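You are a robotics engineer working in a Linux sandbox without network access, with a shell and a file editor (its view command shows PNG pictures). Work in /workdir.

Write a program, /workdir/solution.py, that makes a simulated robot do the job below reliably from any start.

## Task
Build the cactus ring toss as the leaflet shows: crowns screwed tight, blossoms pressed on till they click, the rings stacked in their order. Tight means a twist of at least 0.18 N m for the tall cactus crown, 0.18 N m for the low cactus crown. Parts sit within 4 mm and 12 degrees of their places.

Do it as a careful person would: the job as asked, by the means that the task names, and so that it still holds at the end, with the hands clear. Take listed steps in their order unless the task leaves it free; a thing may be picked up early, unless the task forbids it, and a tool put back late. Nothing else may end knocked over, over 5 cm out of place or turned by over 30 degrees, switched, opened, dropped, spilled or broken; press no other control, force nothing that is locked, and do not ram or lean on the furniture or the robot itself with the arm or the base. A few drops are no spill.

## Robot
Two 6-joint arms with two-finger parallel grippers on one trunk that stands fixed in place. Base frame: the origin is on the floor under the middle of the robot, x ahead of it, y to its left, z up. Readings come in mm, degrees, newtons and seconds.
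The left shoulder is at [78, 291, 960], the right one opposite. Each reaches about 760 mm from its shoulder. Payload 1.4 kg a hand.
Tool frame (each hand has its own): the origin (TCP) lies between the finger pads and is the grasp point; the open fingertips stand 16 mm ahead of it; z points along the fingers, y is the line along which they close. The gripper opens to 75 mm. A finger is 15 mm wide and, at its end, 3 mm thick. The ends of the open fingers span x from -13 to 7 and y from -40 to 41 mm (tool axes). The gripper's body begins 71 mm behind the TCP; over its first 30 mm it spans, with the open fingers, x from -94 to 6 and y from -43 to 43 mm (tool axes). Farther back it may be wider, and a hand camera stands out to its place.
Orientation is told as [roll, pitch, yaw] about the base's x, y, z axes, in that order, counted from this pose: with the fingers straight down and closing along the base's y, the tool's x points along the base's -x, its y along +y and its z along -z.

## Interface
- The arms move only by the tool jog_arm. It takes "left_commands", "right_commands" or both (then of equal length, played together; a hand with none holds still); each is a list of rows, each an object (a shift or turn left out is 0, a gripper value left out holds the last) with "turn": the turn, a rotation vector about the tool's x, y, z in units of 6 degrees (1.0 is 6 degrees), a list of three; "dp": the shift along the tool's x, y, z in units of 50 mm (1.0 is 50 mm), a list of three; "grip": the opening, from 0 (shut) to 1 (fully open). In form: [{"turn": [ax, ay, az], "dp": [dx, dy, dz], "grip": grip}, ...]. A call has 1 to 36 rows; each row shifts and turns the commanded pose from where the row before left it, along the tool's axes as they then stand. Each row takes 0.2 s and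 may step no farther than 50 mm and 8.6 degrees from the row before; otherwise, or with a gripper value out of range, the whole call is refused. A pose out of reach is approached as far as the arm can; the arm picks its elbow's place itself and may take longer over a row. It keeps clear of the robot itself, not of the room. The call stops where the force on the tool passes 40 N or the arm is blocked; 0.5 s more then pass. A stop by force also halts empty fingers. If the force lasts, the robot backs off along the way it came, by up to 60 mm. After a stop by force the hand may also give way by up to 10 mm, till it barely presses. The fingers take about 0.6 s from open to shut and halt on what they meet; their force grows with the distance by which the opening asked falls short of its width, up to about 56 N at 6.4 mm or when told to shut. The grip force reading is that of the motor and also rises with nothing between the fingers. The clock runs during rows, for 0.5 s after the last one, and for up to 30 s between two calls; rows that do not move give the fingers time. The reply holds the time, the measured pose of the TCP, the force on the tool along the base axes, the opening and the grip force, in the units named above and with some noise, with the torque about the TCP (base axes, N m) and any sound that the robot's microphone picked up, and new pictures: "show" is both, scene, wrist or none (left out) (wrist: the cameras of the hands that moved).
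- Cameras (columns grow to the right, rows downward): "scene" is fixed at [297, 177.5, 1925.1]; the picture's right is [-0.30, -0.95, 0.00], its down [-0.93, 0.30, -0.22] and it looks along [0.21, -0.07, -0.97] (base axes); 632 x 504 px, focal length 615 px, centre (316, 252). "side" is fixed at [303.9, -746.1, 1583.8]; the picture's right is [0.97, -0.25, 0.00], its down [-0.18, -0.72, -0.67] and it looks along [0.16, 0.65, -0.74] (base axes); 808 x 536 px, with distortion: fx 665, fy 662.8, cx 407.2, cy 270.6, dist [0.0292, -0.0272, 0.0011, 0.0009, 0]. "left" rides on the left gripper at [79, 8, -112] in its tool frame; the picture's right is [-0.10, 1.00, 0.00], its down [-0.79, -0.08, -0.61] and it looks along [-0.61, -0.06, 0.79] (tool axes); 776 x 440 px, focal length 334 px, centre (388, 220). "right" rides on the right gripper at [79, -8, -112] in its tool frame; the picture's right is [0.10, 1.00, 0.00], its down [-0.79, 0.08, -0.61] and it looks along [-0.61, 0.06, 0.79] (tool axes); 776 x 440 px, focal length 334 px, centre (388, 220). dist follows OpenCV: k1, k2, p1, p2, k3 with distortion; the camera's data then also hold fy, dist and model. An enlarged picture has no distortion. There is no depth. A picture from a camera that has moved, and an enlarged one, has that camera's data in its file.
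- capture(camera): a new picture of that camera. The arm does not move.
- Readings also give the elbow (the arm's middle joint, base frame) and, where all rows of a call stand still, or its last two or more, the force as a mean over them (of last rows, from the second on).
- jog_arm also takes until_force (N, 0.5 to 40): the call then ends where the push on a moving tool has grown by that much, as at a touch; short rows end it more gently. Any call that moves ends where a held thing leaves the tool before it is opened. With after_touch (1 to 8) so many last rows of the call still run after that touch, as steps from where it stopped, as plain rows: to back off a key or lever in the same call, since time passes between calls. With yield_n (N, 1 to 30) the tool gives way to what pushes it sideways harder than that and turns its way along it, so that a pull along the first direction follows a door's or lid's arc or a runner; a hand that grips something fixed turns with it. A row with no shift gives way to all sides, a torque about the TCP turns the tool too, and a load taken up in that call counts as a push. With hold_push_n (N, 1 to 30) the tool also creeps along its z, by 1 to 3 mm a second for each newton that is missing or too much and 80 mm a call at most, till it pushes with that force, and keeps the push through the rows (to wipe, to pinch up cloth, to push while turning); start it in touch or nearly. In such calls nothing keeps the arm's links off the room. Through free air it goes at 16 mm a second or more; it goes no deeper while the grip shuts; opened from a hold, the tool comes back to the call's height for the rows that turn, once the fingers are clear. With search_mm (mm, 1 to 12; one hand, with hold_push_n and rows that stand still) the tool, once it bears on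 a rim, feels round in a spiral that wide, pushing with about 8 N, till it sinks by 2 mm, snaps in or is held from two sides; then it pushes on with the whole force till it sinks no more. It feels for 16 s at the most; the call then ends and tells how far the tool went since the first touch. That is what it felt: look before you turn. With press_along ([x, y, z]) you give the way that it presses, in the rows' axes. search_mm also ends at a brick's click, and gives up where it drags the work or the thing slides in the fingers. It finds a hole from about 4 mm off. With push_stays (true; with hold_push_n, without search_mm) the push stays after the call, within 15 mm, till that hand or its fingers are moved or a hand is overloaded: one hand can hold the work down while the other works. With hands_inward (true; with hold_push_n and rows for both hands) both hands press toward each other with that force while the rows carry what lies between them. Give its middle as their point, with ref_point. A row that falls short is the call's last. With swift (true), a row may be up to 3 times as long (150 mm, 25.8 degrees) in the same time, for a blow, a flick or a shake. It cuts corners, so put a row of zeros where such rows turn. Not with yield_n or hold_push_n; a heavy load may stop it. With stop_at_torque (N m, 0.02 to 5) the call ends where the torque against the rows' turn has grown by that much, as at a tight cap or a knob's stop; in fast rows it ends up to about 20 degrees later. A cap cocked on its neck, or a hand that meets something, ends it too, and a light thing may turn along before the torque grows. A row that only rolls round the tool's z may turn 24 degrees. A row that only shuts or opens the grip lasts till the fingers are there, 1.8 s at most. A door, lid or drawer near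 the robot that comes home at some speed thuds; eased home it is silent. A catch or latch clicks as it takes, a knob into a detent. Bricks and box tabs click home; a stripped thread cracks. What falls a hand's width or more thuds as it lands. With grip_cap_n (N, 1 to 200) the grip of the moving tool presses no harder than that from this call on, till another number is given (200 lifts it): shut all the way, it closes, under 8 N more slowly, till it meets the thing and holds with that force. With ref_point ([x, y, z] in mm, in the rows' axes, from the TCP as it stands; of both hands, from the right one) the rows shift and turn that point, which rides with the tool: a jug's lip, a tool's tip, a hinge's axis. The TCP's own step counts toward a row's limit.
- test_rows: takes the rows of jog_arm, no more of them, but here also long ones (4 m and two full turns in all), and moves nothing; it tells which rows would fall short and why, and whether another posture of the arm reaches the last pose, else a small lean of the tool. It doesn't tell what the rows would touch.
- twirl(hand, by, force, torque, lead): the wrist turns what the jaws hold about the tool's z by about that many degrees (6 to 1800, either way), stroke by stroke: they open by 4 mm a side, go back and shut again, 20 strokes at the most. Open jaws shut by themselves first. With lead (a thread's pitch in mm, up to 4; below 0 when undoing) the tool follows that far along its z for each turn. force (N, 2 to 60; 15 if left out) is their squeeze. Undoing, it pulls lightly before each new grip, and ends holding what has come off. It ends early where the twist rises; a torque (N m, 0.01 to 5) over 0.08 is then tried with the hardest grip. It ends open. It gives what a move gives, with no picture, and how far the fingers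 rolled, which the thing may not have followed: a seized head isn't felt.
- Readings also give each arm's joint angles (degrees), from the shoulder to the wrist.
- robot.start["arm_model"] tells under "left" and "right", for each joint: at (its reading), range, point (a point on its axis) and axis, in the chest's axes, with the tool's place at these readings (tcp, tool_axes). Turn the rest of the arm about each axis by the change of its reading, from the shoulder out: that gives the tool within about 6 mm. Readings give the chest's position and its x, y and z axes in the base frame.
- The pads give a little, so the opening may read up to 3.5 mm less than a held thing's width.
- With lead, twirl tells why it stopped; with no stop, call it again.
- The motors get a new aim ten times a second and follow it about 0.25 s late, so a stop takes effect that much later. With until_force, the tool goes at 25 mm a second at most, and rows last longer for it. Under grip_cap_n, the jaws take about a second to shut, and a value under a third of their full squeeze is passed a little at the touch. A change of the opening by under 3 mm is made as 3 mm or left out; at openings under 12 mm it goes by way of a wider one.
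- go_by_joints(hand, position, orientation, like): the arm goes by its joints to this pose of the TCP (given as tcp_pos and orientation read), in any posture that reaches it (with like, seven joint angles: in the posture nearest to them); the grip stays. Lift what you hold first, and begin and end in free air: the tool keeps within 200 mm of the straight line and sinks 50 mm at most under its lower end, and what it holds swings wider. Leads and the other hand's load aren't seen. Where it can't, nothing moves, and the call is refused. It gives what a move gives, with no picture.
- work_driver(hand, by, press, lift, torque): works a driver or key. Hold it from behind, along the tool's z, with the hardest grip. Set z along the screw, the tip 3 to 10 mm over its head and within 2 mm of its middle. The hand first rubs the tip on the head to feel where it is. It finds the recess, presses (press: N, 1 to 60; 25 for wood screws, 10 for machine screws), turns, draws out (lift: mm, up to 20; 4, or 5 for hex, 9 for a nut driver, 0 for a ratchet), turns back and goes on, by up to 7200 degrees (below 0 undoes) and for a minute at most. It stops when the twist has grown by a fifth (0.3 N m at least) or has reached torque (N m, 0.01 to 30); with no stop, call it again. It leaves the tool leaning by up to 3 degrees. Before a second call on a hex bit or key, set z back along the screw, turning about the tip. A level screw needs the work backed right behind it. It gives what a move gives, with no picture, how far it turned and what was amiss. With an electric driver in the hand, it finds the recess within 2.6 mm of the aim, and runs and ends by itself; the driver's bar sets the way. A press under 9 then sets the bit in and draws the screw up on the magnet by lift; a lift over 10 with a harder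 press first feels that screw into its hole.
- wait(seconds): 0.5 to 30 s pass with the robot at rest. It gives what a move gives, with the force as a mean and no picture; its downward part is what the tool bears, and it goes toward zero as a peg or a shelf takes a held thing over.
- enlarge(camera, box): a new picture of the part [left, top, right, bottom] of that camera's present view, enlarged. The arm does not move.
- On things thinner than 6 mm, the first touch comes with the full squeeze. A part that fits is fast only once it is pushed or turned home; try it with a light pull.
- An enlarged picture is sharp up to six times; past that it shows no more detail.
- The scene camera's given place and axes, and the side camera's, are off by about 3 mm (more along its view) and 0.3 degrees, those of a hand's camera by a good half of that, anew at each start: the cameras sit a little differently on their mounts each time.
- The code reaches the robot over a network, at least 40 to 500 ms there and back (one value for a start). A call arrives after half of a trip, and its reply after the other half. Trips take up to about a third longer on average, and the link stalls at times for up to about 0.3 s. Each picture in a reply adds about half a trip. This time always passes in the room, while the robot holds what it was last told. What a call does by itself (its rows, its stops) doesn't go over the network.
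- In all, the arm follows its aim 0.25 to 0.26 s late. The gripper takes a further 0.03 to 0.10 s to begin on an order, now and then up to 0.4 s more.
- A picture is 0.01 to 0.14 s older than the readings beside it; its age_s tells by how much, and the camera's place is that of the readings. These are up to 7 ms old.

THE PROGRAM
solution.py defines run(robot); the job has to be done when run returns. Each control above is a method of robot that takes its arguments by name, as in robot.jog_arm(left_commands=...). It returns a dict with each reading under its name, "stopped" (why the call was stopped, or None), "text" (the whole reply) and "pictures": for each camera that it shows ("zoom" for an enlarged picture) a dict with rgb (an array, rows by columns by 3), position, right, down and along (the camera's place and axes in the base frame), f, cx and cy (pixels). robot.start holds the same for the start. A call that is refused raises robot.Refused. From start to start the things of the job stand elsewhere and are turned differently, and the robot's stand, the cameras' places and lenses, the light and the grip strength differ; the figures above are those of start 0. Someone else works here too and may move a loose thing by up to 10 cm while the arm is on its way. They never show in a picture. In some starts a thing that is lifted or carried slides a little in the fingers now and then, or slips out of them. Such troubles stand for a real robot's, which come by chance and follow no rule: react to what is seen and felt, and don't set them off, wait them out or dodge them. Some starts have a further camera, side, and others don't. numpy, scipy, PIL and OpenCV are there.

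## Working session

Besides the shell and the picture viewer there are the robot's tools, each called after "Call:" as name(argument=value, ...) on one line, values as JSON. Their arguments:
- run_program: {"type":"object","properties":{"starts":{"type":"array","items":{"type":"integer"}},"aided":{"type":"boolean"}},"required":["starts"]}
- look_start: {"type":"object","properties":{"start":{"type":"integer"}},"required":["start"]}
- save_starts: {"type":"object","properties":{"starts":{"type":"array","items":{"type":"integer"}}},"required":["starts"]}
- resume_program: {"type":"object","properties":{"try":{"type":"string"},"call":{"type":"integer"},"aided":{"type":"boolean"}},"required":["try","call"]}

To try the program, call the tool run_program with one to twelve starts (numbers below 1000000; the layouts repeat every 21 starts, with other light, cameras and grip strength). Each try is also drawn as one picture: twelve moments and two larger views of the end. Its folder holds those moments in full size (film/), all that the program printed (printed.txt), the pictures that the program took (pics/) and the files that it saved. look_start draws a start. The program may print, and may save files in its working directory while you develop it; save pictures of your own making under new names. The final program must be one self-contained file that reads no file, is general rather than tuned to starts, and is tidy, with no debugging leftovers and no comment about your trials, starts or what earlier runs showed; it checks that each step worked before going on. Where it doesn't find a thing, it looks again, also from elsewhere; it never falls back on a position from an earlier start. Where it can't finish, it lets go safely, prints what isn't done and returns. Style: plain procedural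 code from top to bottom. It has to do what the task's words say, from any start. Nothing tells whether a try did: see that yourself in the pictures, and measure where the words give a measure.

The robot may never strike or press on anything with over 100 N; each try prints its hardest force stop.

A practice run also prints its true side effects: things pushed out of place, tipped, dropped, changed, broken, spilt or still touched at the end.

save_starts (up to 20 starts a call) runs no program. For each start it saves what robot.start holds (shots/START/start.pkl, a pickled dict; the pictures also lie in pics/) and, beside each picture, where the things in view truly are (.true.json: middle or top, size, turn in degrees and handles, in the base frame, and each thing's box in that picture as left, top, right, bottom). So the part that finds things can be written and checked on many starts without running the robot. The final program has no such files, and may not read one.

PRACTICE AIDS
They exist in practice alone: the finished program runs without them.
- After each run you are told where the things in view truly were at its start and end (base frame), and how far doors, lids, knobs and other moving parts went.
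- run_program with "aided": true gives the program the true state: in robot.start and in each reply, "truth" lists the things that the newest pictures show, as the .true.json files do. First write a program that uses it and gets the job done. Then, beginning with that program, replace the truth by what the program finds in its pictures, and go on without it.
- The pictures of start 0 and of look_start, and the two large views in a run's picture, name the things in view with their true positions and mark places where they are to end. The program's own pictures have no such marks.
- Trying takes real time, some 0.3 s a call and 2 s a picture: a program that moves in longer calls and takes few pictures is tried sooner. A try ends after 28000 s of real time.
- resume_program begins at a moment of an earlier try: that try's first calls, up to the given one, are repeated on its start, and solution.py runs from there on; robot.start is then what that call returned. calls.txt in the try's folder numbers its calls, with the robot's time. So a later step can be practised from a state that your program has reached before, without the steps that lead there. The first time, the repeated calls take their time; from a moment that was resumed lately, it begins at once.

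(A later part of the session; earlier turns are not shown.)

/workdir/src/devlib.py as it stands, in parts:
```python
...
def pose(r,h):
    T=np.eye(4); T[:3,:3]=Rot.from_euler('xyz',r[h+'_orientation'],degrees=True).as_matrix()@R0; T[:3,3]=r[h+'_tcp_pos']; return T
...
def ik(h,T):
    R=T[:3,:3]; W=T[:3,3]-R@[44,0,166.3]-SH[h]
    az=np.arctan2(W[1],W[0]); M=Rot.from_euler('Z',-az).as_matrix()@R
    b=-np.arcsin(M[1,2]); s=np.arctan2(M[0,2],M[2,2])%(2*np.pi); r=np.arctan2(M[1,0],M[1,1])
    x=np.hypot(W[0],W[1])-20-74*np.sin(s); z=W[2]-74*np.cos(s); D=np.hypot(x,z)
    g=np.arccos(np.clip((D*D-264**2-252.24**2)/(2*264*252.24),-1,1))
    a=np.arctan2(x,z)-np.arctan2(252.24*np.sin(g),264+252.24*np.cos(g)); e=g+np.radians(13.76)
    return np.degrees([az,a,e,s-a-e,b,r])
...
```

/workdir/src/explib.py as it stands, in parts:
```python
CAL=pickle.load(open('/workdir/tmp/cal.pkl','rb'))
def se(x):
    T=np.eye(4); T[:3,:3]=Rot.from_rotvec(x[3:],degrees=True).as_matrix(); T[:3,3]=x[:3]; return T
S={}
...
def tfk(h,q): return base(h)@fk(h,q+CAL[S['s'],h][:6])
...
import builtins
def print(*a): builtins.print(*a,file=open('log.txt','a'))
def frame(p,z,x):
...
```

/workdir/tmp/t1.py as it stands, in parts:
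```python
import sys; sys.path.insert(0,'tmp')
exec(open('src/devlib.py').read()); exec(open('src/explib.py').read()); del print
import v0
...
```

```bash
cd /workdir; cat tmp/v0.py; echo -----; cat tmp/c1.py; echo ----; cat tmp/c2.py; echo ----; cat tmp/m3.py; echo ---; cat tmp/lay.py; cat tmp/mont.py
```

```text
import numpy as np, cv2
from scipy.spatial.transform import Rotation as Rot
np.set_printoptions(precision=2, suppress=True, linewidth=200)
OTHER,TABLE,GREEN,LIME,WOOD,YELLOW,ORANGE,RED,PINK,BLUE,WHITE,GREY=range(12)
def chroma(rgb):
    c=np.log(cv2.GaussianBlur(rgb,(0,0),.8).astype(np.float32)+4)
    return c[...,0]-c[...,1], c[...,2]-c[...,1], c[...,1]
def table_tint(rgb):
    u,v,g=chroma(rgb)
    m=(((u<-.4)&(v<-.15))|(u>.9)|((u<-.4)&(v>.3))).astype(np.uint8)
    m=cv2.morphologyEx(m&(g>3.2),cv2.MORPH_OPEN,np.ones((5,5),np.uint8))
    k=(cv2.dilate(m,np.ones((31,31),np.uint8))>cv2.dilate(m,np.ones((13,13),np.uint8)))&(u>.06)&(u<.36)&(np.abs(v)<.18)&(g>4)
    return np.array([np.median(u[k]),np.median(v[k])])
def labels(rgb,tint):
    u,v,g=chroma(rgb); u=u-tint[0]; v=v-tint[1]
    r=np.hypot(u,v); a=np.degrees(np.arctan2(v,u))%360
    L=np.zeros(u.shape,np.uint8)
    L[r<.16]=TABLE
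    level=np.median(g[r<.08]) if (r<.08).sum()>500 else 4.75
    neutral=(u<-.105)&(u>-.42)&(np.abs(v)<.2)
    L[neutral]=np.where(g[neutral]>level+.05,WHITE,GREY)
    for k,lo,hi,r0 in ((WOOD,245,300,.19),(GREEN,185,231,.45),(LIME,231,258,.5),(YELLOW,258,282,.85),(ORANGE,284,325,.55),(RED,340,375,.55),(PINK,18,55,.25),(BLUE,115,170,.45)):
        L[((a-lo)%360<hi-lo)&(r>r0)]=k
    return L
PAL=np.array([[0,0,0],[120,100,140],[0,160,0],[0,255,160],[100,170,200],[0,255,255],[0,130,255],[0,0,255],[255,100,255],[255,60,0],[255,255,255],[70,70,70]],np.uint8)
def view(p,tint):
    T=np.eye(4); T[:3,:3]=np.c_[p['right'],p['down'],p['along']]; T[:3,:3]=Rot.from_matrix(T[:3,:3]).as_matrix(); T[:3,3]=p['position']
    return dict(rgb=p['rgb'],T=T,f=p['f'],c=np.array([p['cx'],p['cy']]),L=labels(p['rgb'],tint))
def project(V,P):
    q=(P-V['T'][:3,3])@V['T'][:3,:3]
    return V['c']+V['f']*q[...,:2]/np.maximum(q[...,2:],1)
def sample(img,xy):
    return cv2.remap(img,xy[...,0].astype(np.float32),xy[...,1].astype(np.float32),cv2.INTER_LINEAR,borderMode=cv2.BORDER_REPLICATE)
def outline(V,mask):
    m=cv2.morphologyEx(mask.astype(np.uint8),cv2.MORPH_OPEN,np.ones((3,3),np.uint8))
    cs=[c[:,0] for c in cv2.findContours(m,cv2.RETR_LIST,cv2.CHAIN_APPROX_NONE)[0] if len(c)>14]
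    if not cs: return np.zeros((0,2)),np.zeros((0,2)),np.zeros(0,int)
    xy=np.vstack(cs); H,W=m.shape
    xy=xy[(xy>3).all(1)&(xy<[W-4,H-4]).all(1)]
    s=cv2.GaussianBlur(m.astype(np.float32),(0,0),1.6)
    x,y=xy.T; n=-np.c_[s[y,x+1]-s[y,x-1],s[y+1,x]-s[y-1,x]]; n/=np.linalg.norm(n,axis=1)[:,None]+1e-9
    off=np.arange(-2.5,3.6,.5)
    prof=sample(V['rgb'].astype(np.float32),xy[:,None]+n[:,None]*off[:,None])
    ch=prof-.8*prof.mean(2,keepdims=True)
    a,b=ch[:,:2].mean(1),ch[:,-2:].mean(1)
    al=np.clip(((ch-b[:,None])*(a-b)[:,None]).sum(2)/(((a-b)**2).sum(1)[:,None]+1e-6),0,1)
    e=off[0]-.25+.5*al.sum(1)
    o=np.clip(np.round(xy+3.5*n).astype(int),0,[W-1,H-1])
    return xy+n*e[:,None], n, V['L'][o[:,1],o[:,0]]
def rays(V,xy,shift=.5):
    d=np.c_[(xy+shift-V['c'])/V['f'],np.ones(len(xy))]; d/=np.linalg.norm(d,axis=1)[:,None]
    return d@V['T'][:3,:3].T
def graze(sdf,o,d,mid,rad,n=16,lev=3):
    t=((mid-o)*d).sum(-1); step=2*rad/(n-1); g=np.linspace(-rad,rad,n)
    for k in range(lev+1):
        tt=t[...,None]+g; P=o[...,None,:]+tt[...,None]*d[...,None,:]
        s=sdf(P[...,0],P[...,1],P[...,2]); i=s.argmin(-1)[...,None]
        t=np.take_along_axis(tt,i,-1)[...,0]; g=np.linspace(-step,step,7); step/=3
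    return np.take_along_axis(s,i,-1)[...,0], o+t[...,None]*d
def corner(a,b): return np.minimum(np.maximum(a,b),0)+np.hypot(np.maximum(a,0),np.maximum(b,0))
def pose(p,rv=(0,0,0)):
    T=np.eye(4); T[:3,:3]=Rot.from_rotvec(rv,degrees=True).as_matrix(); T[:3,3]=p; return T
def lobed(x,y,R,n=6,dep=.088):
    return np.hypot(x,y)-R*(1-dep*(1-np.abs(np.cos(n*np.arctan2(y,x)))))
def s_trunk(H): return lambda x,y,z: corner(np.hypot(x,y)-16.5,np.abs(z-H/2)-H/2)
def s_dome(R,H,cap): return lambda x,y,z: corner(np.cbrt((np.hypot(x,y)/R)**3+(np.maximum(z-H+cap,0)/cap)**3)*R-R,-z)
def s_ring(x,y,z): return corner(np.abs(np.hypot(x,y)-25)-1.2,np.abs(z-5.5)-2.7)-2.8
def s_bloom(x,y,z): return corner(np.hypot(x,y)-12.3,np.abs(z-5)-5)
def s_board(p):
    L,W,rc,H,xt,xm,xp,w,ht,hm,rp,hp=p
    def f(x,y,z):
        a=corner(corner(np.abs(x)-L+rc,np.abs(y)-W+rc)-rc,np.abs(z-H/2)-H/2)
        ay=np.abs(y)-w
        t=np.maximum(np.maximum(np.abs(x-xt)-w,ay),np.maximum(z-ht,5-z))
        m=np.maximum(np.maximum(np.abs(x-xm)-w,ay),np.maximum(z-hm,5-z))
        g=np.maximum(np.hypot(x-xp,y)-rp,np.maximum(z-hp,5-z))
        return np.minimum(np.minimum(a,g),np.minimum(t,m))
    return f
def grad(sdf,P):
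    g=np.stack([sdf(*(P+e).T)-sdf(*(P-e).T) for e in np.eye(3)*.3],1)
    return g
-----
import sys; sys.path.insert(0,'tmp')
from v0 import *
import pickle, json, glob, time
BP=np.array([180,62,45,24,-110,20,130,6,136,90,4,42.])
def things(s,V0):
    TT={(t['name'],tuple(t['centre'])):t for f in glob.glob(f'shots/{s}/pics/*.true.json') for t in json.load(open(f))['things']}.values()
    out=[]
    for t in TT:
        T=pose([*t['centre'][:2],720],[0,0,t['yaw']]); n=t['name']
        if n=='game board': out.append([WOOD,s_board(BP),T,[0,0,40],200,'board'])
        if 'trunk' in n: H=t['size'][2]; out.append([GREEN,s_trunk(H),T,[0,0,H/2],28,n])
        if 'barrel' in n: out.append([LIME,s_dome(18.5,64,18.5),T,[0,0,32],38,n])
        if 'ring' in n:
            P=T[:3,3]+np.array([[25*np.cos(a),25*np.sin(a),8] for a in np.arange(12)*.52]); best=(0,0)
            for dx in range(-8,9,2):
              for dy in range(-8,9,2):
                xy=np.clip(project(V0,P).astype(int)+[dx,dy],0,[631,503]); c=np.bincount(V0['L'][xy[:,1],xy[:,0]],minlength=12)
                for k in (RED,ORANGE,BLUE): best=max(best,(c[k],k))
            if best[0]>8: out.append([best[1],s_ring,T,[0,0,5.5],30,n])
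    return out
def fingers(V,h):
    m=np.zeros(V['L'].shape,np.uint8)
    pts={'left':[(300,176),(140,345),(215,440),(600,440),(680,345),(478,162),(492,330),(400,334),(400,378),(314,378),(312,180)],
         'right':[(298,160),(104,338),(175,440),(560,440),(630,345),(468,176),(458,376),(382,376),(382,330),(290,325),(304,165)]}[h]
    cv2.fillPoly(m,[np.array(pts)],1); return cv2.dilate(m,np.ones((15,15),np.uint8))
def edges(V,block):
    E={}
    for c in (WOOD,GREEN,LIME,RED,ORANGE,BLUE):
        xy,n,oc=outline(V,V['L']==c); i=xy.astype(int); k=block[np.clip(i[:,1],0,439),np.clip(i[:,0],0,775)]==0
        E[c]=(xy[k][::3],n[k][::3])
    return E
def coarse(V,objs,block):
    pts=[];cl=[]
    for c,sdf,T,mid,rad,nm in objs:
        P=np.random.default_rng(0).uniform(-rad,rad,(6000,3))+mid; P=P[sdf(*P.T)<0][:150 if nm=='board' else 20]
        pts.append(P@T[:3,:3].T+T[:3,3]); cl+=[c]*len(P)
    P=np.vstack(pts); cl=np.array(cl)
    M=np.stack([cv2.GaussianBlur((V['L']==c).astype('f4'),(0,0),5) for c in range(12)]); M[:,block>0]=.3
    best=None
    for rv in np.stack(np.meshgrid(np.arange(-9,9.1,1.5),np.arange(-9,9.1,1.5),np.arange(-6,7,3.)),-1).reshape(-1,3):
        T=V['T']@pose([0,0,0],rv); xy=project({**V,'T':T},P).astype(int); k=(xy>=0).all(1)&(xy<[776,440]).all(1)
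        sc=(M[cl[k],xy[k,1],xy[k,0]]-.3).sum()
        if best is None or sc>best[0]: best=(sc,T)
    V['T']=best[1]
def residuals(V,E,objs,gate):
    R=[];J=[];K=[];o=V['T'][:3,3]
    for j,(c,sdf,T,mid,rad,nm) in enumerate(objs):
        xy,n=E[c]; d=rays(V,xy); cw=T[:3,:3]@mid+T[:3,3]
        k=(np.linalg.norm(np.cross(cw-o,d),axis=1)<rad+gate)&(d@(cw-o)>0)
        if k.sum()<5: continue
        d=d[k]; nw=np.c_[n[k],np.zeros(k.sum())]@V['T'][:3,:3].T; dl=d@T[:3,:3]
        s,P=graze(sdf,np.broadcast_to((o-T[:3,3])@T[:3,:3],dl.shape),dl,np.array(mid),rad,n=24)
        g=grad(sdf,P)@T[:3,:3].T; g-=d*(g*d).sum(1)[:,None]; g/=np.linalg.norm(g,axis=1)[:,None]+1e-9
        Pw=P@T[:3,:3].T+T[:3,3]; dist=np.linalg.norm(Pw-o,axis=1); ok=((g*nw).sum(1)>.5)&(np.abs(s)<gate)
        sc=V['f']/dist
        R.append((s*sc)[ok]); J.append((np.c_[g,np.cross(Pw-o,g)*np.pi/180]*sc[:,None])[ok]); K.append(np.c_[np.full(ok.sum(),j),xy[k][ok]])
    return np.concatenate(R),np.vstack(J),np.vstack(K)
def refine(V,E,objs,scales=(12,8,8,5,5,3,3,2,1.5,1,1,1)):
    for sc in scales:
        r,J,K=residuals(V,E,objs,25); w=1/(1+(r/sc)**2)**2
        H=J.T@(J*w[:,None]); x=-np.linalg.solve(H+np.diag([.05]*3+[1]*3)*sc,J.T@(w*r))
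        V['T']=V['T'].copy(); V['T'][:3,:3]=Rot.from_rotvec(x[3:],degrees=True).as_matrix()@V['T'][:3,:3]; V['T'][:3,3]+=x[:3]
    return r,w,H,K
if __name__=='__main__':
  out=[];ims=[]
  for s in (1,3,10):
    L=pickle.load(open(f'runs/009_start{s}/log.pkl','rb'))
    p=L[0][1]['pictures']['scene']; objs=things(s,view(p,table_tint(p['rgb'])))
    for h in('left','right'):
        RR=[r for t,r in L if t==h]; tint=np.nanmedian([table_tint(r['pictures'][h]['rgb']) for r in RR],0)
        for r in RR:
            V=view(r['pictures'][h],tint); T0=V['T'].copy(); block=fingers(V,h); E=edges(V,block)
            coarse(V,objs,block); res,w,H,K=refine(V,E,objs)
            D=np.linalg.inv(T0)@V['T']; sd=np.sqrt(np.diag(np.linalg.inv(H)))
            print(s,h,np.array(r[h+'_joint angles'])[[0,1,3,4,5,6]].round(),'dp',V['T'][:3,3]-T0[:3,3],'dr',Rot.from_matrix(V['T'][:3,:3]@T0[:3,:3].T).as_rotvec(degrees=True),'in',int((abs(res)<1).sum()),len(res),'sd %.1f %.2f'%(sd[:3].max(),sd[3:].max()))
            out.append(dict(s=s,h=h,r={k:v for k,v in r.items() if k not in('pictures','truth')},T0=T0,T=V['T'],H=H,n=(abs(res)<1).sum(),E=E,f=V['f'],c=V['c'],objs=[(o[0],o[2],o[5]) for o in objs]))
            im=V['rgb'][:,:,::-1].copy()
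            for (j,x,y),e in zip(K,res): cv2.circle(im,(int(x),int(y)),1,(0,255,0) if abs(e)<1 else (0,0,255) if e>0 else (255,0,0),-1)
            ims.append(im)
  pickle.dump(out,open('tmp/cams.pkl','wb'))
  cv2.imwrite('tmp/a.png',np.vstack([np.hstack(ims[k:k+2]) for k in (0,2,30)]))
----
import sys; sys.path.insert(0,'tmp')
from v0 import *
from c1 import *
C=pickle.load(open('tmp/cams.pkl','rb'))
def mkobj(c,T,nm,BP):
    if nm=='board': return [c,s_board(BP),T,[0,0,40],200,nm]
    if 'trunk' in nm: H=40 if 'long' in nm else 22; return [c,s_trunk(H),T,[0,0,H/2],28,nm]
    if 'barrel' in nm: return [c,s_dome(18.5,64,18.5),T,[0,0,32],38,nm]
    return [c,s_ring,T,[0,0,5.5],30,nm]
OB={c['s']:[list(o) for o in c['objs']] for c in C}; OB0={s:[o[1].copy() for o in OB[s]] for s in OB}
off={};n=13
for s in OB: off[s]=n; n+=3*len(OB[s])
n0=n; n+=6*len(C); BP=BP.copy(); BP[2]=42; BP[4]=-107; bias=0
for it,sc in enumerate((3,3,2,2,1.5,1,1,.7,.7,.7)):
    H=np.zeros((n,n)); b=np.zeros(n); tot=[]
    for ci,V in enumerate(C):
        o=V['T'][:3,3]; V['H']=np.zeros((6,6)); V['n']=0
        for j,(c,T,nm) in enumerate(OB[V['s']]):
            c,sdf,T,mid,rad,nm=mkobj(c,T,nm,BP)
            xy,nn=V['E'][c]; d=rays(V,xy); cw=T[:3,:3]@mid+T[:3,3]
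            k=(np.linalg.norm(np.cross(cw-o,d),axis=1)<rad+10)&(d@(cw-o)>0)
            if k.sum()<5: continue
            d=d[k]; nw=np.c_[nn[k],np.zeros(k.sum())]@V['T'][:3,:3].T; dl=d@T[:3,:3]
            s,P=graze(sdf,np.broadcast_to((o-T[:3,3])@T[:3,:3],dl.shape),dl,np.array(mid),rad,n=32,lev=4)
            g=grad(sdf,P)@T[:3,:3].T; g-=d*(g*d).sum(1)[:,None]; g/=np.linalg.norm(g,axis=1)[:,None]+1e-9
            Pw=P@T[:3,:3].T+T[:3,3]; k=V['f']/np.linalg.norm(Pw-o,axis=1); r=s*k-bias
            w=((g*nw).sum(1)>.7)/(1+(r/sc)**2)**2; tot.append(r[np.abs(r)<3]); V['n']+=(np.abs(r)<1).sum()
            Js=np.zeros((len(r),13)); Js[:,12]=-1/k
            if nm=='board':
                for i in range(12): e=np.eye(12)[i]*.3; Js[:,i]=(graze(s_board(BP+e),P,dl,P,3,n=7,lev=2)[0]-graze(s_board(BP-e),P,dl,P,3,n=7,lev=2)[0])/.6
            J=np.c_[Js,-g[:,:2],-np.cross(Pw-T[:3,3],g)[:,2]*np.pi/180,g,np.cross(Pw-o,g)*np.pi/180]*k[:,None]
            idx=np.r_[np.arange(13),off[V['s']]+3*j+np.arange(3),n0+6*ci+np.arange(6)]
            h=J.T@(J*w[:,None]); H[np.ix_(idx,idx)]+=h; b[idx]+=J.T@(w*r); V['H']+=h[-6:,-6:]
    H[np.arange(n),np.arange(n)]+=.05
    H[0,0]+=1e5; H[1,1]+=1e5
    for s in OB:
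        for j,o in enumerate(OB[s]):
            i=off[s]+3*j; H[i,i]+=10; H[i+1,i+1]+=10; H[i+2,i+2]+=10; b[i:i+2]+=10*(o[1][:2,3]-OB0[s][j][:2,3])
    x=-np.linalg.solve(H,b); BP+=x[:12]; bias+=x[12]
    for s in OB:
        for j,o in enumerate(OB[s]):
            i=off[s]+3*j; o[1]=o[1].copy(); o[1][:2,3]+=x[i:i+2]; o[1][:3,:3]=Rot.from_euler('z',x[i+2],degrees=True).as_matrix()@o[1][:3,:3]
    for ci,V in enumerate(C):
        y=x[n0+6*ci:][:6]; V['T']=V['T'].copy(); V['T'][:3,:3]=Rot.from_rotvec(y[3:],degrees=True).as_matrix()@V['T'][:3,:3]; V['T'][:3,3]+=y[:3]
    print(BP,bias,np.median(np.abs(np.concatenate(tot))))
print(np.sqrt(np.diag(np.linalg.inv(H)))[:13])
pickle.dump(C,open('tmp/cams2.pkl','wb'))
----
import sys; sys.path.insert(0,'tmp')
from v0 import *
import pickle
from scipy.optimize import least_squares
def lobed(x,y,R,dep=.088):
    return np.hypot(x,y)-R*(1-dep*(1-np.abs(np.cos(6*np.arctan2(y,x)))))
def arm(p):
    H,rt,z0,xa,rb,top,cap=p
    def f(x,y,z):
        hub=corner(lobed(x,y,17),np.abs(z-H/2)-H/2)
        a=x-(xa-rb); b=z0+rb-z
        w=np.hypot(np.maximum(a,0),np.maximum(b,0))+np.minimum(np.maximum(a,b),0)-rb
        rr=np.hypot(w,y)
        tube=np.where(z>top-cap,(np.hypot(rr/rt,(z-top+cap)/cap)-1)*rt,rr-rt)
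        return np.minimum(hub,np.maximum(tube,8-x))
    return f
def dome(p):
    R,H,cap,e=p
    def f(x,y,z):
        rr=np.hypot(x,y); k=rr/(1-.088*(1-np.abs(np.cos(6*np.arctan2(y,x)))))
        up=np.maximum(z-H+cap,0)/cap
        return corner(((k/R)**e+up**e)**(1/e)*R-R,-z)
    return f
def ring(p):
    Ro,Ri,H,c=p
    return lambda x,y,z: corner(np.abs(np.hypot(x,y)-(Ro+Ri)/2)-(Ro-Ri)/2+c,np.abs(z-H/2)-H/2+c)-c
def trunk(p):
    R,H,dep=p
    return lambda x,y,z: corner(lobed(x,y,R,dep),np.abs(z-H/2)-H/2)
def bloom(p):
    R,H,dep=p
    return lambda x,y,z: corner(np.hypot(x,y)-R*(1-dep*(1-np.abs(np.cos(3.5*np.arctan2(y,x))))),np.abs(z-H/2)-H/2)
obs={}
for s in (1,3,10):
    L=pickle.load(open(f'runs/009_start{s}/log.pkl','rb'))
    tint={c:table_tint(L[i][1]['pictures'][c]['rgb']) for i,c in enumerate(('scene','side'))}; print(tint)
    truth=pickle.load(open(f'shots/{s}/start.pkl','rb'))
    import json,glob
    TT={(t['name'],tuple(t['centre'])):t for f in glob.glob(f'shots/{s}/pics/*.true.json') for t in json.load(open(f))['things']}.values()
    for i,(t,r) in enumerate(L[:24]):
        if i<4 or 'zoom' not in r['pictures']: continue
        p=r['pictures']['zoom']; cam='scene' if p['rgb'].shape[1]==632 else 'side'
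        V=view(p,tint[cam]); ctr=np.array(p['rgb'].shape[1::-1])/2
        tr=min([x for x in TT if x['name']==t],key=lambda x:np.linalg.norm(project(V,np.array(x['centre']))-ctr))
        cl={'barrel cactus':[LIME],'toss ring':[RED],'cactus blossom':[PINK]}.get(t,[GREEN])
        m=np.isin(V['L'],cl).astype(np.uint8); n,lab,st,cen=cv2.connectedComponentsWithStats(m)
        if n<2: continue
        k=1+np.argmin(np.linalg.norm(cen[1:]-ctr,axis=1)+1e3*(st[1:,4]<1500))
        if st[k,4]<1500 or np.linalg.norm(cen[k]-ctr)>70: continue
        m=(lab==k).astype(np.uint8)
        if t!='toss ring': cv2.drawContours(m,cv2.findContours(m,cv2.RETR_EXTERNAL,cv2.CHAIN_APPROX_NONE)[0],-1,1,-1)
        xy,nn,oc=outline(V,m); ok=(oc>=0)
        if ok.mean()<.9: continue
        obs.setdefault(t,[]).append((s,i,tr,V,xy[ok][::3],cen[k]))
def fit(name,model,p0,ctr,inits):
    O=obs[name]; poses=[]; keep=[]
    def res(sdf,V,xy,T):
        o=(V['T'][:3,3]-T[:3,3])@T[:3,:3]; d=rays(V,xy)@T[:3,:3]
        return graze(sdf,np.broadcast_to(o,d.shape),d,np.array(ctr),50,n=40,lev=3)[0]
    def mkT(x,R,tr): 
        T=np.eye(4); T[:3,:3]=Rot.from_rotvec(x[2:5]).as_matrix()@R; T[:3,3]=np.array(tr['centre'])+[x[0],x[1],0]-T[:3,:3]@ctr; return T
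    for s,i,tr,V,xy,cen in O:
        d=rays(V,cen[None])[0]; c=V['T'][:3,3]+d*(tr['centre'][2]-V['T'][2,3])/d[2]; best=None
        for R in inits(tr):
            x0=np.r_[(c-tr['centre'])[:2],0,0,0]
            r=least_squares(lambda x:np.r_[res(model(p0),V,xy[::3],mkT(x,R,tr)),x[2:]*10],x0,loss='cauchy',f_scale=1,diff_step=None,x_scale=[1,1,.05,.05,.05],max_nfev=15,jac='3-point')
            if best is None or r.cost<best[0]: best=(r.cost,r.x,R,len(xy[::3]))
        print(name,s,i,tr['yaw'],tr['tilt'],round(best[0]/best[3],3),best[1])
        if best[0]/best[3]<.25: poses.append(best); keep.append((s,i,tr,V,xy,cen))
    n=len(p0)
    def allres(x):
        return np.concatenate([np.r_[res(model(x[:n]),V,xy,mkT(x[n+5*j:n+5*j+5],poses[j][2],tr)),x[n+5*j+2:n+5*j+5]*10] for j,(s,i,tr,V,xy,cen) in enumerate(keep)]+[(x[:n]-p0)*.05])
    r=least_squares(allres,np.r_[p0,np.concatenate([b[1] for b in poses])],loss='cauchy',f_scale=.3,x_scale='jac',max_nfev=25)
    print('==',name,r.x[:n],'mad',np.median(np.abs(r.fun)))
E3=lambda *a:Rot.from_euler('ZYZ',a,degrees=True).as_matrix()
up=lambda tr:[E3(tr['yaw']+k,0,0) for k in(0,10,20)]
fit('long trunk piece',trunk,[17,40,.088],[0,0,20],up)
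fit('short trunk piece',trunk,[17,22,.088],[0,0,11],up)
fit('barrel cactus',dome,[19,64,17,2],[0,0,32],up)
fit('toss ring',ring,[29,21,11,3.5],[0,0,5.5],lambda tr:[np.eye(3)])
fit('cactus blossom',bloom,[12.5,11,.15],[0,0,7],lambda tr:[E3(k,0,0) for k in(0,17,34)])
ly=lambda tr:[E3(tr['yaw']+k,90,j) for k in(0,90,180,270) for j in (0,15)]
fit('tall cactus crown',dome,[17,58,17,2],[0,0,32.5],ly)
fit('low cactus crown',dome,[17,34,17,2],[0,0,20.5],ly)
fit('cactus arm',arm,[26,11,13,47,18,62,11],[20.5,0,31],lambda tr:[Rot.from_euler('ZYX',[tr['yaw'],b,a],degrees=True).as_matrix() for a,b in([(90,7),(-90,7)] if tr['tilt']==90 else [(0,tr['tilt'])])])
---
import json,glob,numpy as np
def things(s): return list({(t['name'],tuple(t['centre'])):t for f in glob.glob(f'shots/{s}/pics/*.true.json') for t in json.load(open(f))['things']}.values())
if __name__=='__main__':
  import matplotlib; matplotlib.use('Agg')
import sys,cv2,numpy as np
cols=int(sys.argv[1]); sc=float(sys.argv[2]); ims=[]
for f in sys.argv[3:]:
    im=cv2.imread(f); im=cv2.resize(im,None,fx=sc,fy=sc,interpolation=cv2.INTER_AREA); cv2.putText(im,f.split('/')[-1][:-4],(3,14),0,.5,(0,255,255),1); ims.append(im)
H=max(i.shape[0] for i in ims); W=max(i.shape[1] for i in ims)
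ims=[cv2.copyMakeBorder(i,0,H-i.shape[0],0,W-i.shape[1],0) for i in ims]
while len(ims)%cols: ims.append(0*ims[0])
cv2.imwrite('tmp/a.png',np.vstack([np.hstack(ims[i:i+cols]) for i in range(0,len(ims),cols)]))
```

```bash
cd /workdir; ls runs/016_start10 runs/016_start10/film shots/10 shots/10/pics; python tmp/mont.py 2 1 runs/016_start10/c0.png runs/016_start10/c1.png runs/016_start10/c2.png shots/10/pics/000_scene.png
```

```text
runs/016_start10:
c0.png
c1.png
c2.png
calls.txt
f0.png
f37.png
f75.png
film
film.png
log.pkl
log.txt
p0.png
p1.png
p2.png
pics
printed.txt
r0.png
r37.png
solution.py

runs/016_start10/film:
00_0s.png
01_7s.png
02_7s.png
03_13s.png
04_13s.png
05_24s.png
06_24s.png
07_30s.png
08_30s.png
09_35s.png
10_35s.png
11_37s.png

shots/10:
pics
start.pkl

shots/10/pics:
000_left.json
000_left.png
000_left.true.json
000_right.json
000_right.png
000_right.true.json
000_scene.json
000_scene.png
000_scene.true.json
000_side.json
000_side.png
000_side.true.json
```

View /workdir/tmp/a.png

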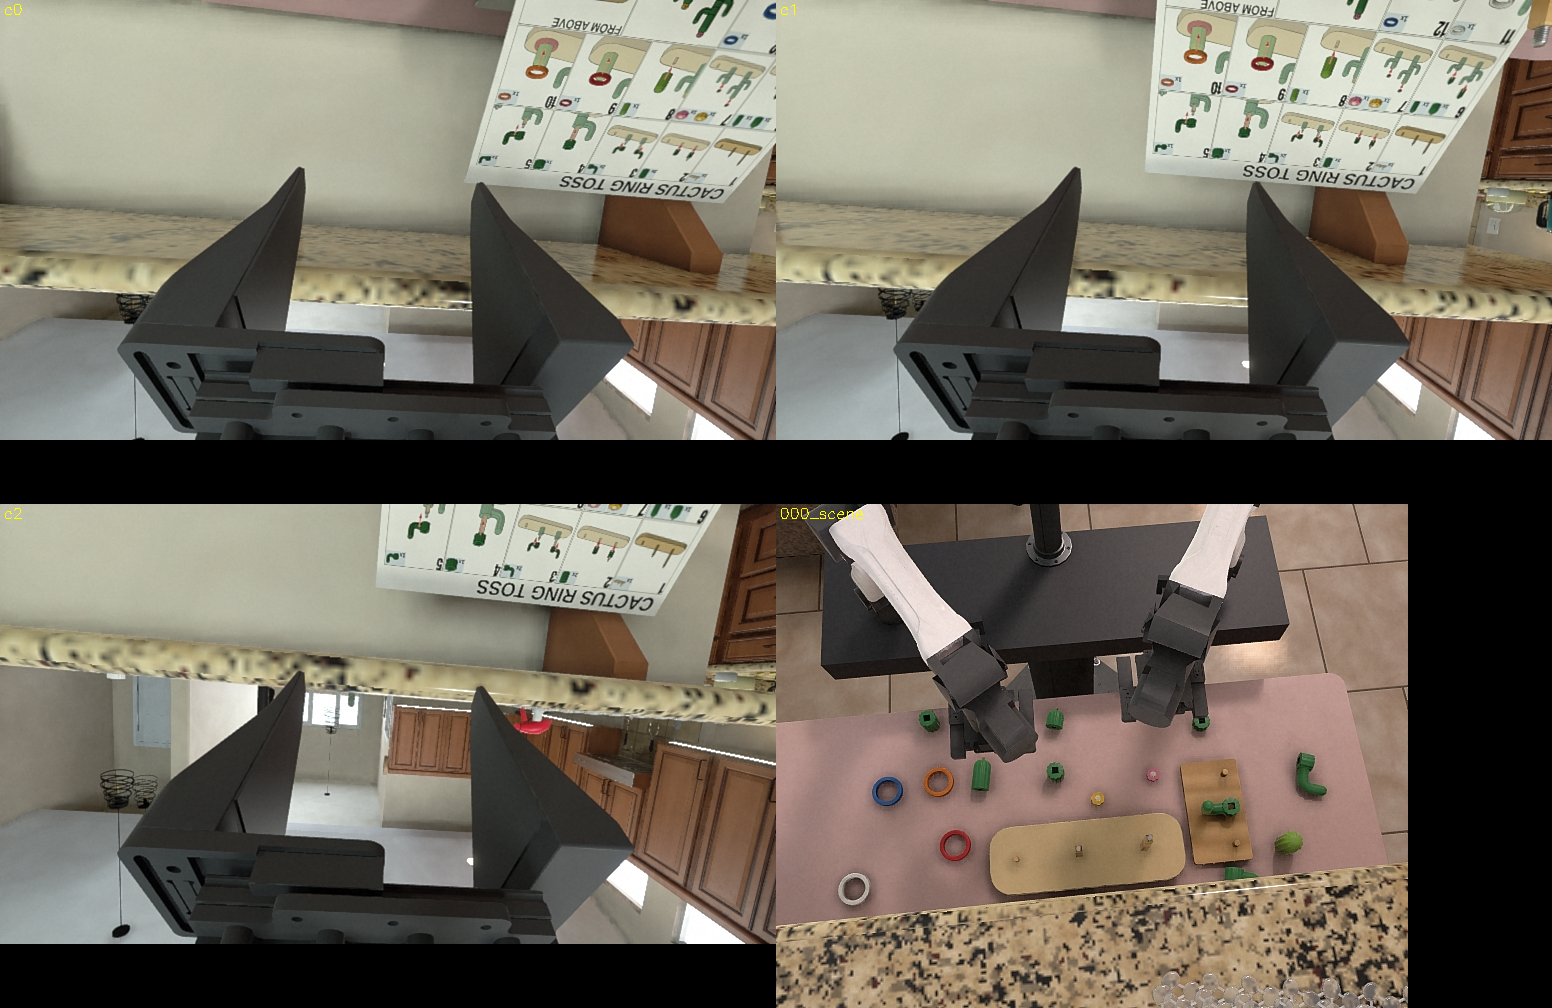

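```bash
cd /workdir; cat > tmp/ctr.py <<'E'
import sys,pickle; sys.path.insert(0,'tmp')
exec(open('src/devlib.py').read()); exec(open('src/explib.py').read().replace("def print(*a): builtins.print(*a,file=open('log.txt','a'))",""))
S['s']=10
L=pickle.load(open('runs/016_start10/log.pkl','rb'))['pics']
print(CAL[10,'right'])
def cam(n):
    h,p,r,tr=L[n]; T=np.eye(4); T[:3,:3]=np.c_[p['right'],p['down'],p['along']]; T[:3,3]=p['position']
    P=pose(r,h); M=np.linalg.inv(P)@T
    return tfk(h,ik(h,P))@M@se(CAL[10,h][11:17]),p
rays={}
for n,pts in dict(c0=[(400,268),(400,308),(10,256),(10,285),(700,285),(700,318)],c1=[(400,266),(400,302)],c2=[(400,152),(400,188),(10,122),(10,158),(700,178),(700,216)]).items():
    T,p=cam(n); print(n,T[:3,3])
    for u,v in pts:
        d=T[:3,:3]@[(u-388)/p['f'],(v-220)/p['f'],1]; print('  ',u,v,'slope dz/dx %.3f dy/dx %.2f'%(d[2]/d[0],d[1]/d[0]),[np.round(T[:3,3]+d*(x-T[0,3])/d[0]) for x in (560,600,640)])
E
python tmp/ctr.py; python tmp/mont.py 5 0.62 $(for i in $(seq 0 19); do echo shots/$i/pics/000_scene.png; done)
```

```text
[-0.2  0.1  0.5  0.2  0.2  0.7  1.   0.8  3.6 -0.5 -0.1 -1.1 -0.7  2.9 -0.  -0.1 -0. ]
c0 [ 288.6 -309.2  987. ]
   400 268 slope dz/dx 0.275 dy/dx 0.12 [array([ 560., -276., 1062.]), array([ 600., -271., 1073.]), array([ 640., -266., 1084.])]
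   400 308 slope dz/dx 0.405 dy/dx 0.14 [array([ 560., -273., 1097.]), array([ 600., -267., 1113.]), array([ 640., -262., 1129.])]
   10 256 slope dz/dx 0.319 dy/dx -1.00 [array([ 560., -581., 1074.]), array([ 600., -621., 1086.]), array([ 640., -661., 1099.])]
   10 285 slope dz/dx 0.406 dy/dx -1.01 [array([ 560., -583., 1097.]), array([ 600., -623., 1113.]), array([ 640., -663., 1130.])]
   700 285 slope dz/dx 0.263 dy/dx 1.12 [array([ 560.,   -4., 1058.]), array([ 600.,   41., 1069.]), array([ 640.,   85., 1079.])]
   700 318 slope dz/dx 0.376 dy/dx 1.15 [array([ 560.,    2., 1089.]), array([ 600.,   48., 1104.]), array([ 640.,   94., 1119.])]
c1 [ 286.2 -160.5  986.1]
   400 266 slope dz/dx 0.276 dy/dx 0.11 [array([ 560., -129., 1062.]), array([ 600., -125., 1073.]), array([ 640., -120., 1084.])]
   400 302 slope dz/dx 0.393 dy/dx 0.12 [array([ 560., -127., 1094.]), array([ 600., -122., 1109.]), array([ 640., -117., 1125.])]
c2 [ 286.4 -160.2 1113.9]
   400 152 slope dz/dx -0.076 dy/dx 0.08 [array([ 560., -138., 1093.]), array([ 600., -134., 1090.]), array([ 640., -131., 1087.])]
   400 188 slope dz/dx 0.029 dy/dx 0.09 [array([ 560., -135., 1122.]), array([ 600., -131., 1123.]), array([ 640., -128., 1124.])]
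   10 122 slope dz/dx -0.059 dy/dx -1.00 [array([ 560., -433., 1098.]), array([ 600., -473., 1095.]), array([ 640., -513., 1093.])]
   10 158 slope dz/dx 0.039 dy/dx -1.00 [array([ 560., -435., 1125.]), array([ 600., -475., 1126.]), array([ 640., -515., 1128.])]
   700 178 slope dz/dx -0.082 dy/dx 1.03 [array([ 560.,  122., 1091.]), array([ 600.,  163., 1088.]), array([ 640.,  204., 1085.])]
   700 216 slope dz/dx 0.036 dy/dx 1.06 [array([ 560.,  129., 1124.]), array([ 600.,  171., 1125.]), array([ 640.,  213., 1127.])]
```

View /workdir/tmp/a.png

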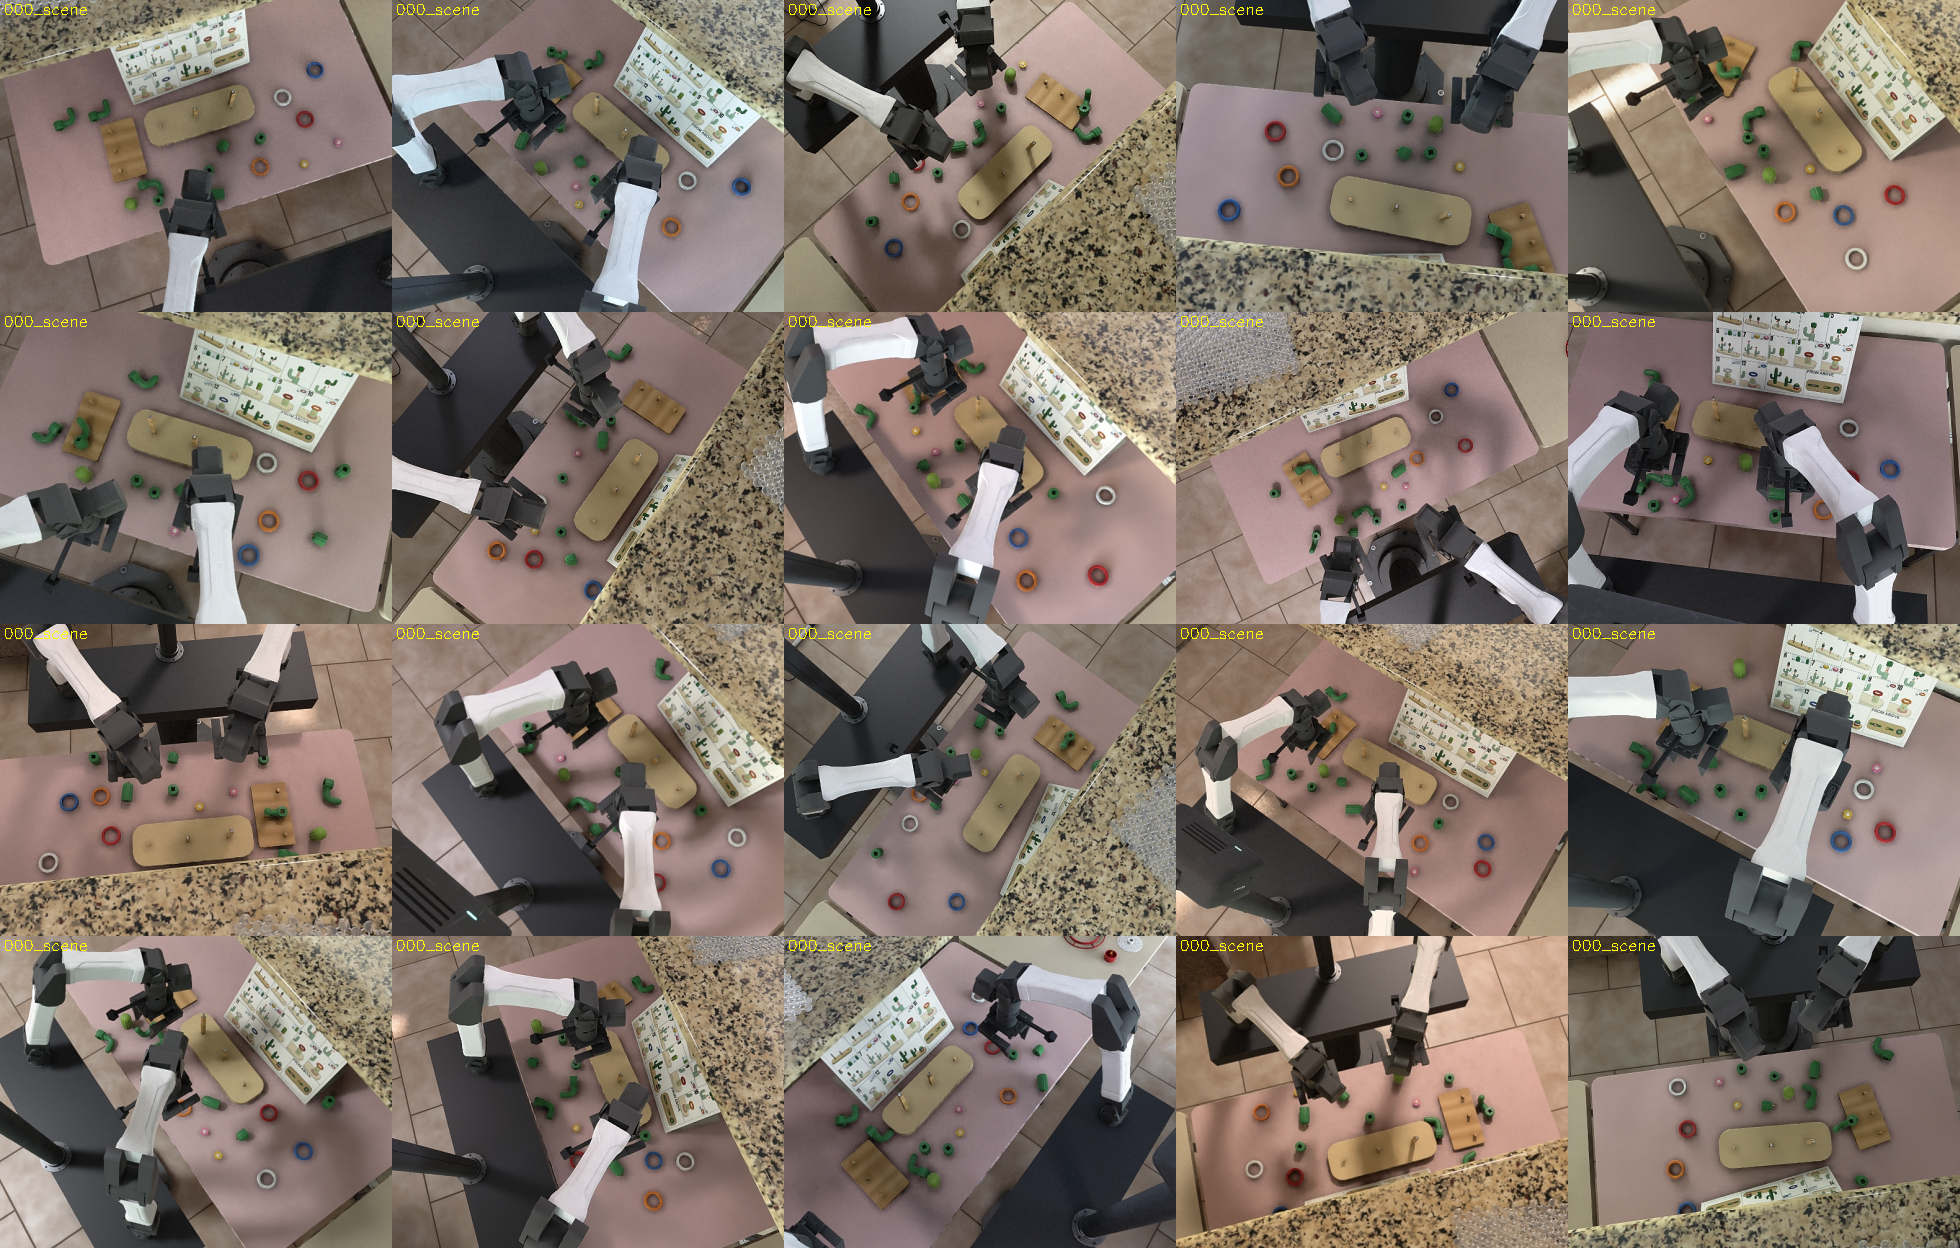

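```bash
cd /workdir; R=runs/016_start10; python tmp/mont.py 2 1 $R/p0.png $R/p1.png $R/p2.png $R/f75.png $R/f37.png $R/f0.png; cat $R/log.txt; ls $R/film; python -c "
import cv2;print(cv2.imread('$R/film/09_35s.png').shape)"
```

```text
[ 21.8  11.1  85.4  56.2 -48.6 -56.9]
[[ -1.   -0.    0.  418.4]
 [ -0.    1.   -0.  198.4]
 [ -0.   -0.   -1.  952.2]
 [  0.    0.    0.    1. ]] [[  -0.    -1.    -0.   388.5]
 [  -0.6    0.     0.8  -59.7]
 [  -0.8    0.    -0.6 1040.9]
 [   0.     0.     0.     1. ]]
stopped in row 8 (right hand): the arm was blocked (forearm on something outside); the commanded pose is now the measured one t: 35.4
left_tcp_pos: [196.5, 557.1, 1012.7]
left_orientation: [2.6, 1.0, 51.3]
left_ft_force: [0.9, 0.6, 0.5]
left_ft_torque: [-0.05, 0.02, 0.04]
left_opening: 0.0
left_gripper_force: 39.6
left_joint angles: [-59.3, 14.8, 0.0, 80.6, 85.3, 92.7, -8.0]
left_elbow: [105.0, 375.1, 1215.0]
right_tcp_pos: [654.3, -297.1, 906.7]
right_orientation: [-0.1, -50.7, 0.5]
right_ft_force: [0.4, -1.1, 0.5]
right_ft_torque: [0.04, 0.15, 0.04]
right_opening: 74.8
right_gripper_force: 0.1
right_joint angles: [0.3, 40.9, 0.0, 78.1, 10.3, 89.9, -0.1]
right_elbow: [253.1, -299.2, 1159.2]
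right hand out of reach, approached as far as the arm can: row 8 (row 8: the arm is stretched; short by 7.0 mm and 0.0 degrees)
right joints allow a turn about the tool's z of: [120.0, -120.0]
the right forearm leant on something, up to 123 N
chest position: [-0.1, 0.1, 959.9]
chest axes: [[1.0, 0.0001, 0.0003], [-0.0001, 1.0, 0.0], [-0.0003, 0.0, 1.0]]
hardest press of base, trunk or arm so far: 47 N
stops so far: 1
stopped in row 8 (right hand): the arm was blocked (forearm on something outside); the commanded pose is now the measured one
None t: 36.5
left_tcp_pos: [196.7, 556.7, 1012.7]
left_orientation: [2.6, 1.1, 51.2]
left_ft_force: [-0.1, 0.6, -0.8]
left_ft_torque: [0.01, 0.0, 0.02]
left_opening: 0.0
left_gripper_force: 39.2
left_joint angles: [-59.2, 14.8, 0.0, 80.6, 85.3, 92.7, -8.0]
left_elbow: [105.0, 375.1, 1215.0]
right_tcp_pos: [582.5, -296.0, 900.9]
right_orientation: [-0.1, -51.2, 0.6]
right_ft_force: [7.2, -1.0, -1.0]
right_ft_torque: [0.0, 0.11, 0.1]
right_opening: 74.8
right_gripper_force: 0.0
right_joint angles: [0.4, 26.1, 0.0, 103.8, -1.1, 90.0, -0.1]
right_elbow: [196.0, -299.1, 1197.0]
right joints allow a turn about the tool's z of: [120.0, -120.0]
the right forearm leant on something, up to 11 N
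chest position: [0.1, 0.1, 959.9]
chest axes: [[1.0, 0.0, 0.0], [0.0, 1.0, 0.0], [0.0, 0.0, 1.0]]
hardest press of base, trunk or arm so far: 47 N
stops so far: 1
00_0s.png
01_7s.png
02_7s.png
03_13s.png
04_13s.png
05_24s.png
06_24s.png
07_30s.png
08_30s.png
09_35s.png
10_35s.png
11_37s.png
(400, 640, 3)
```

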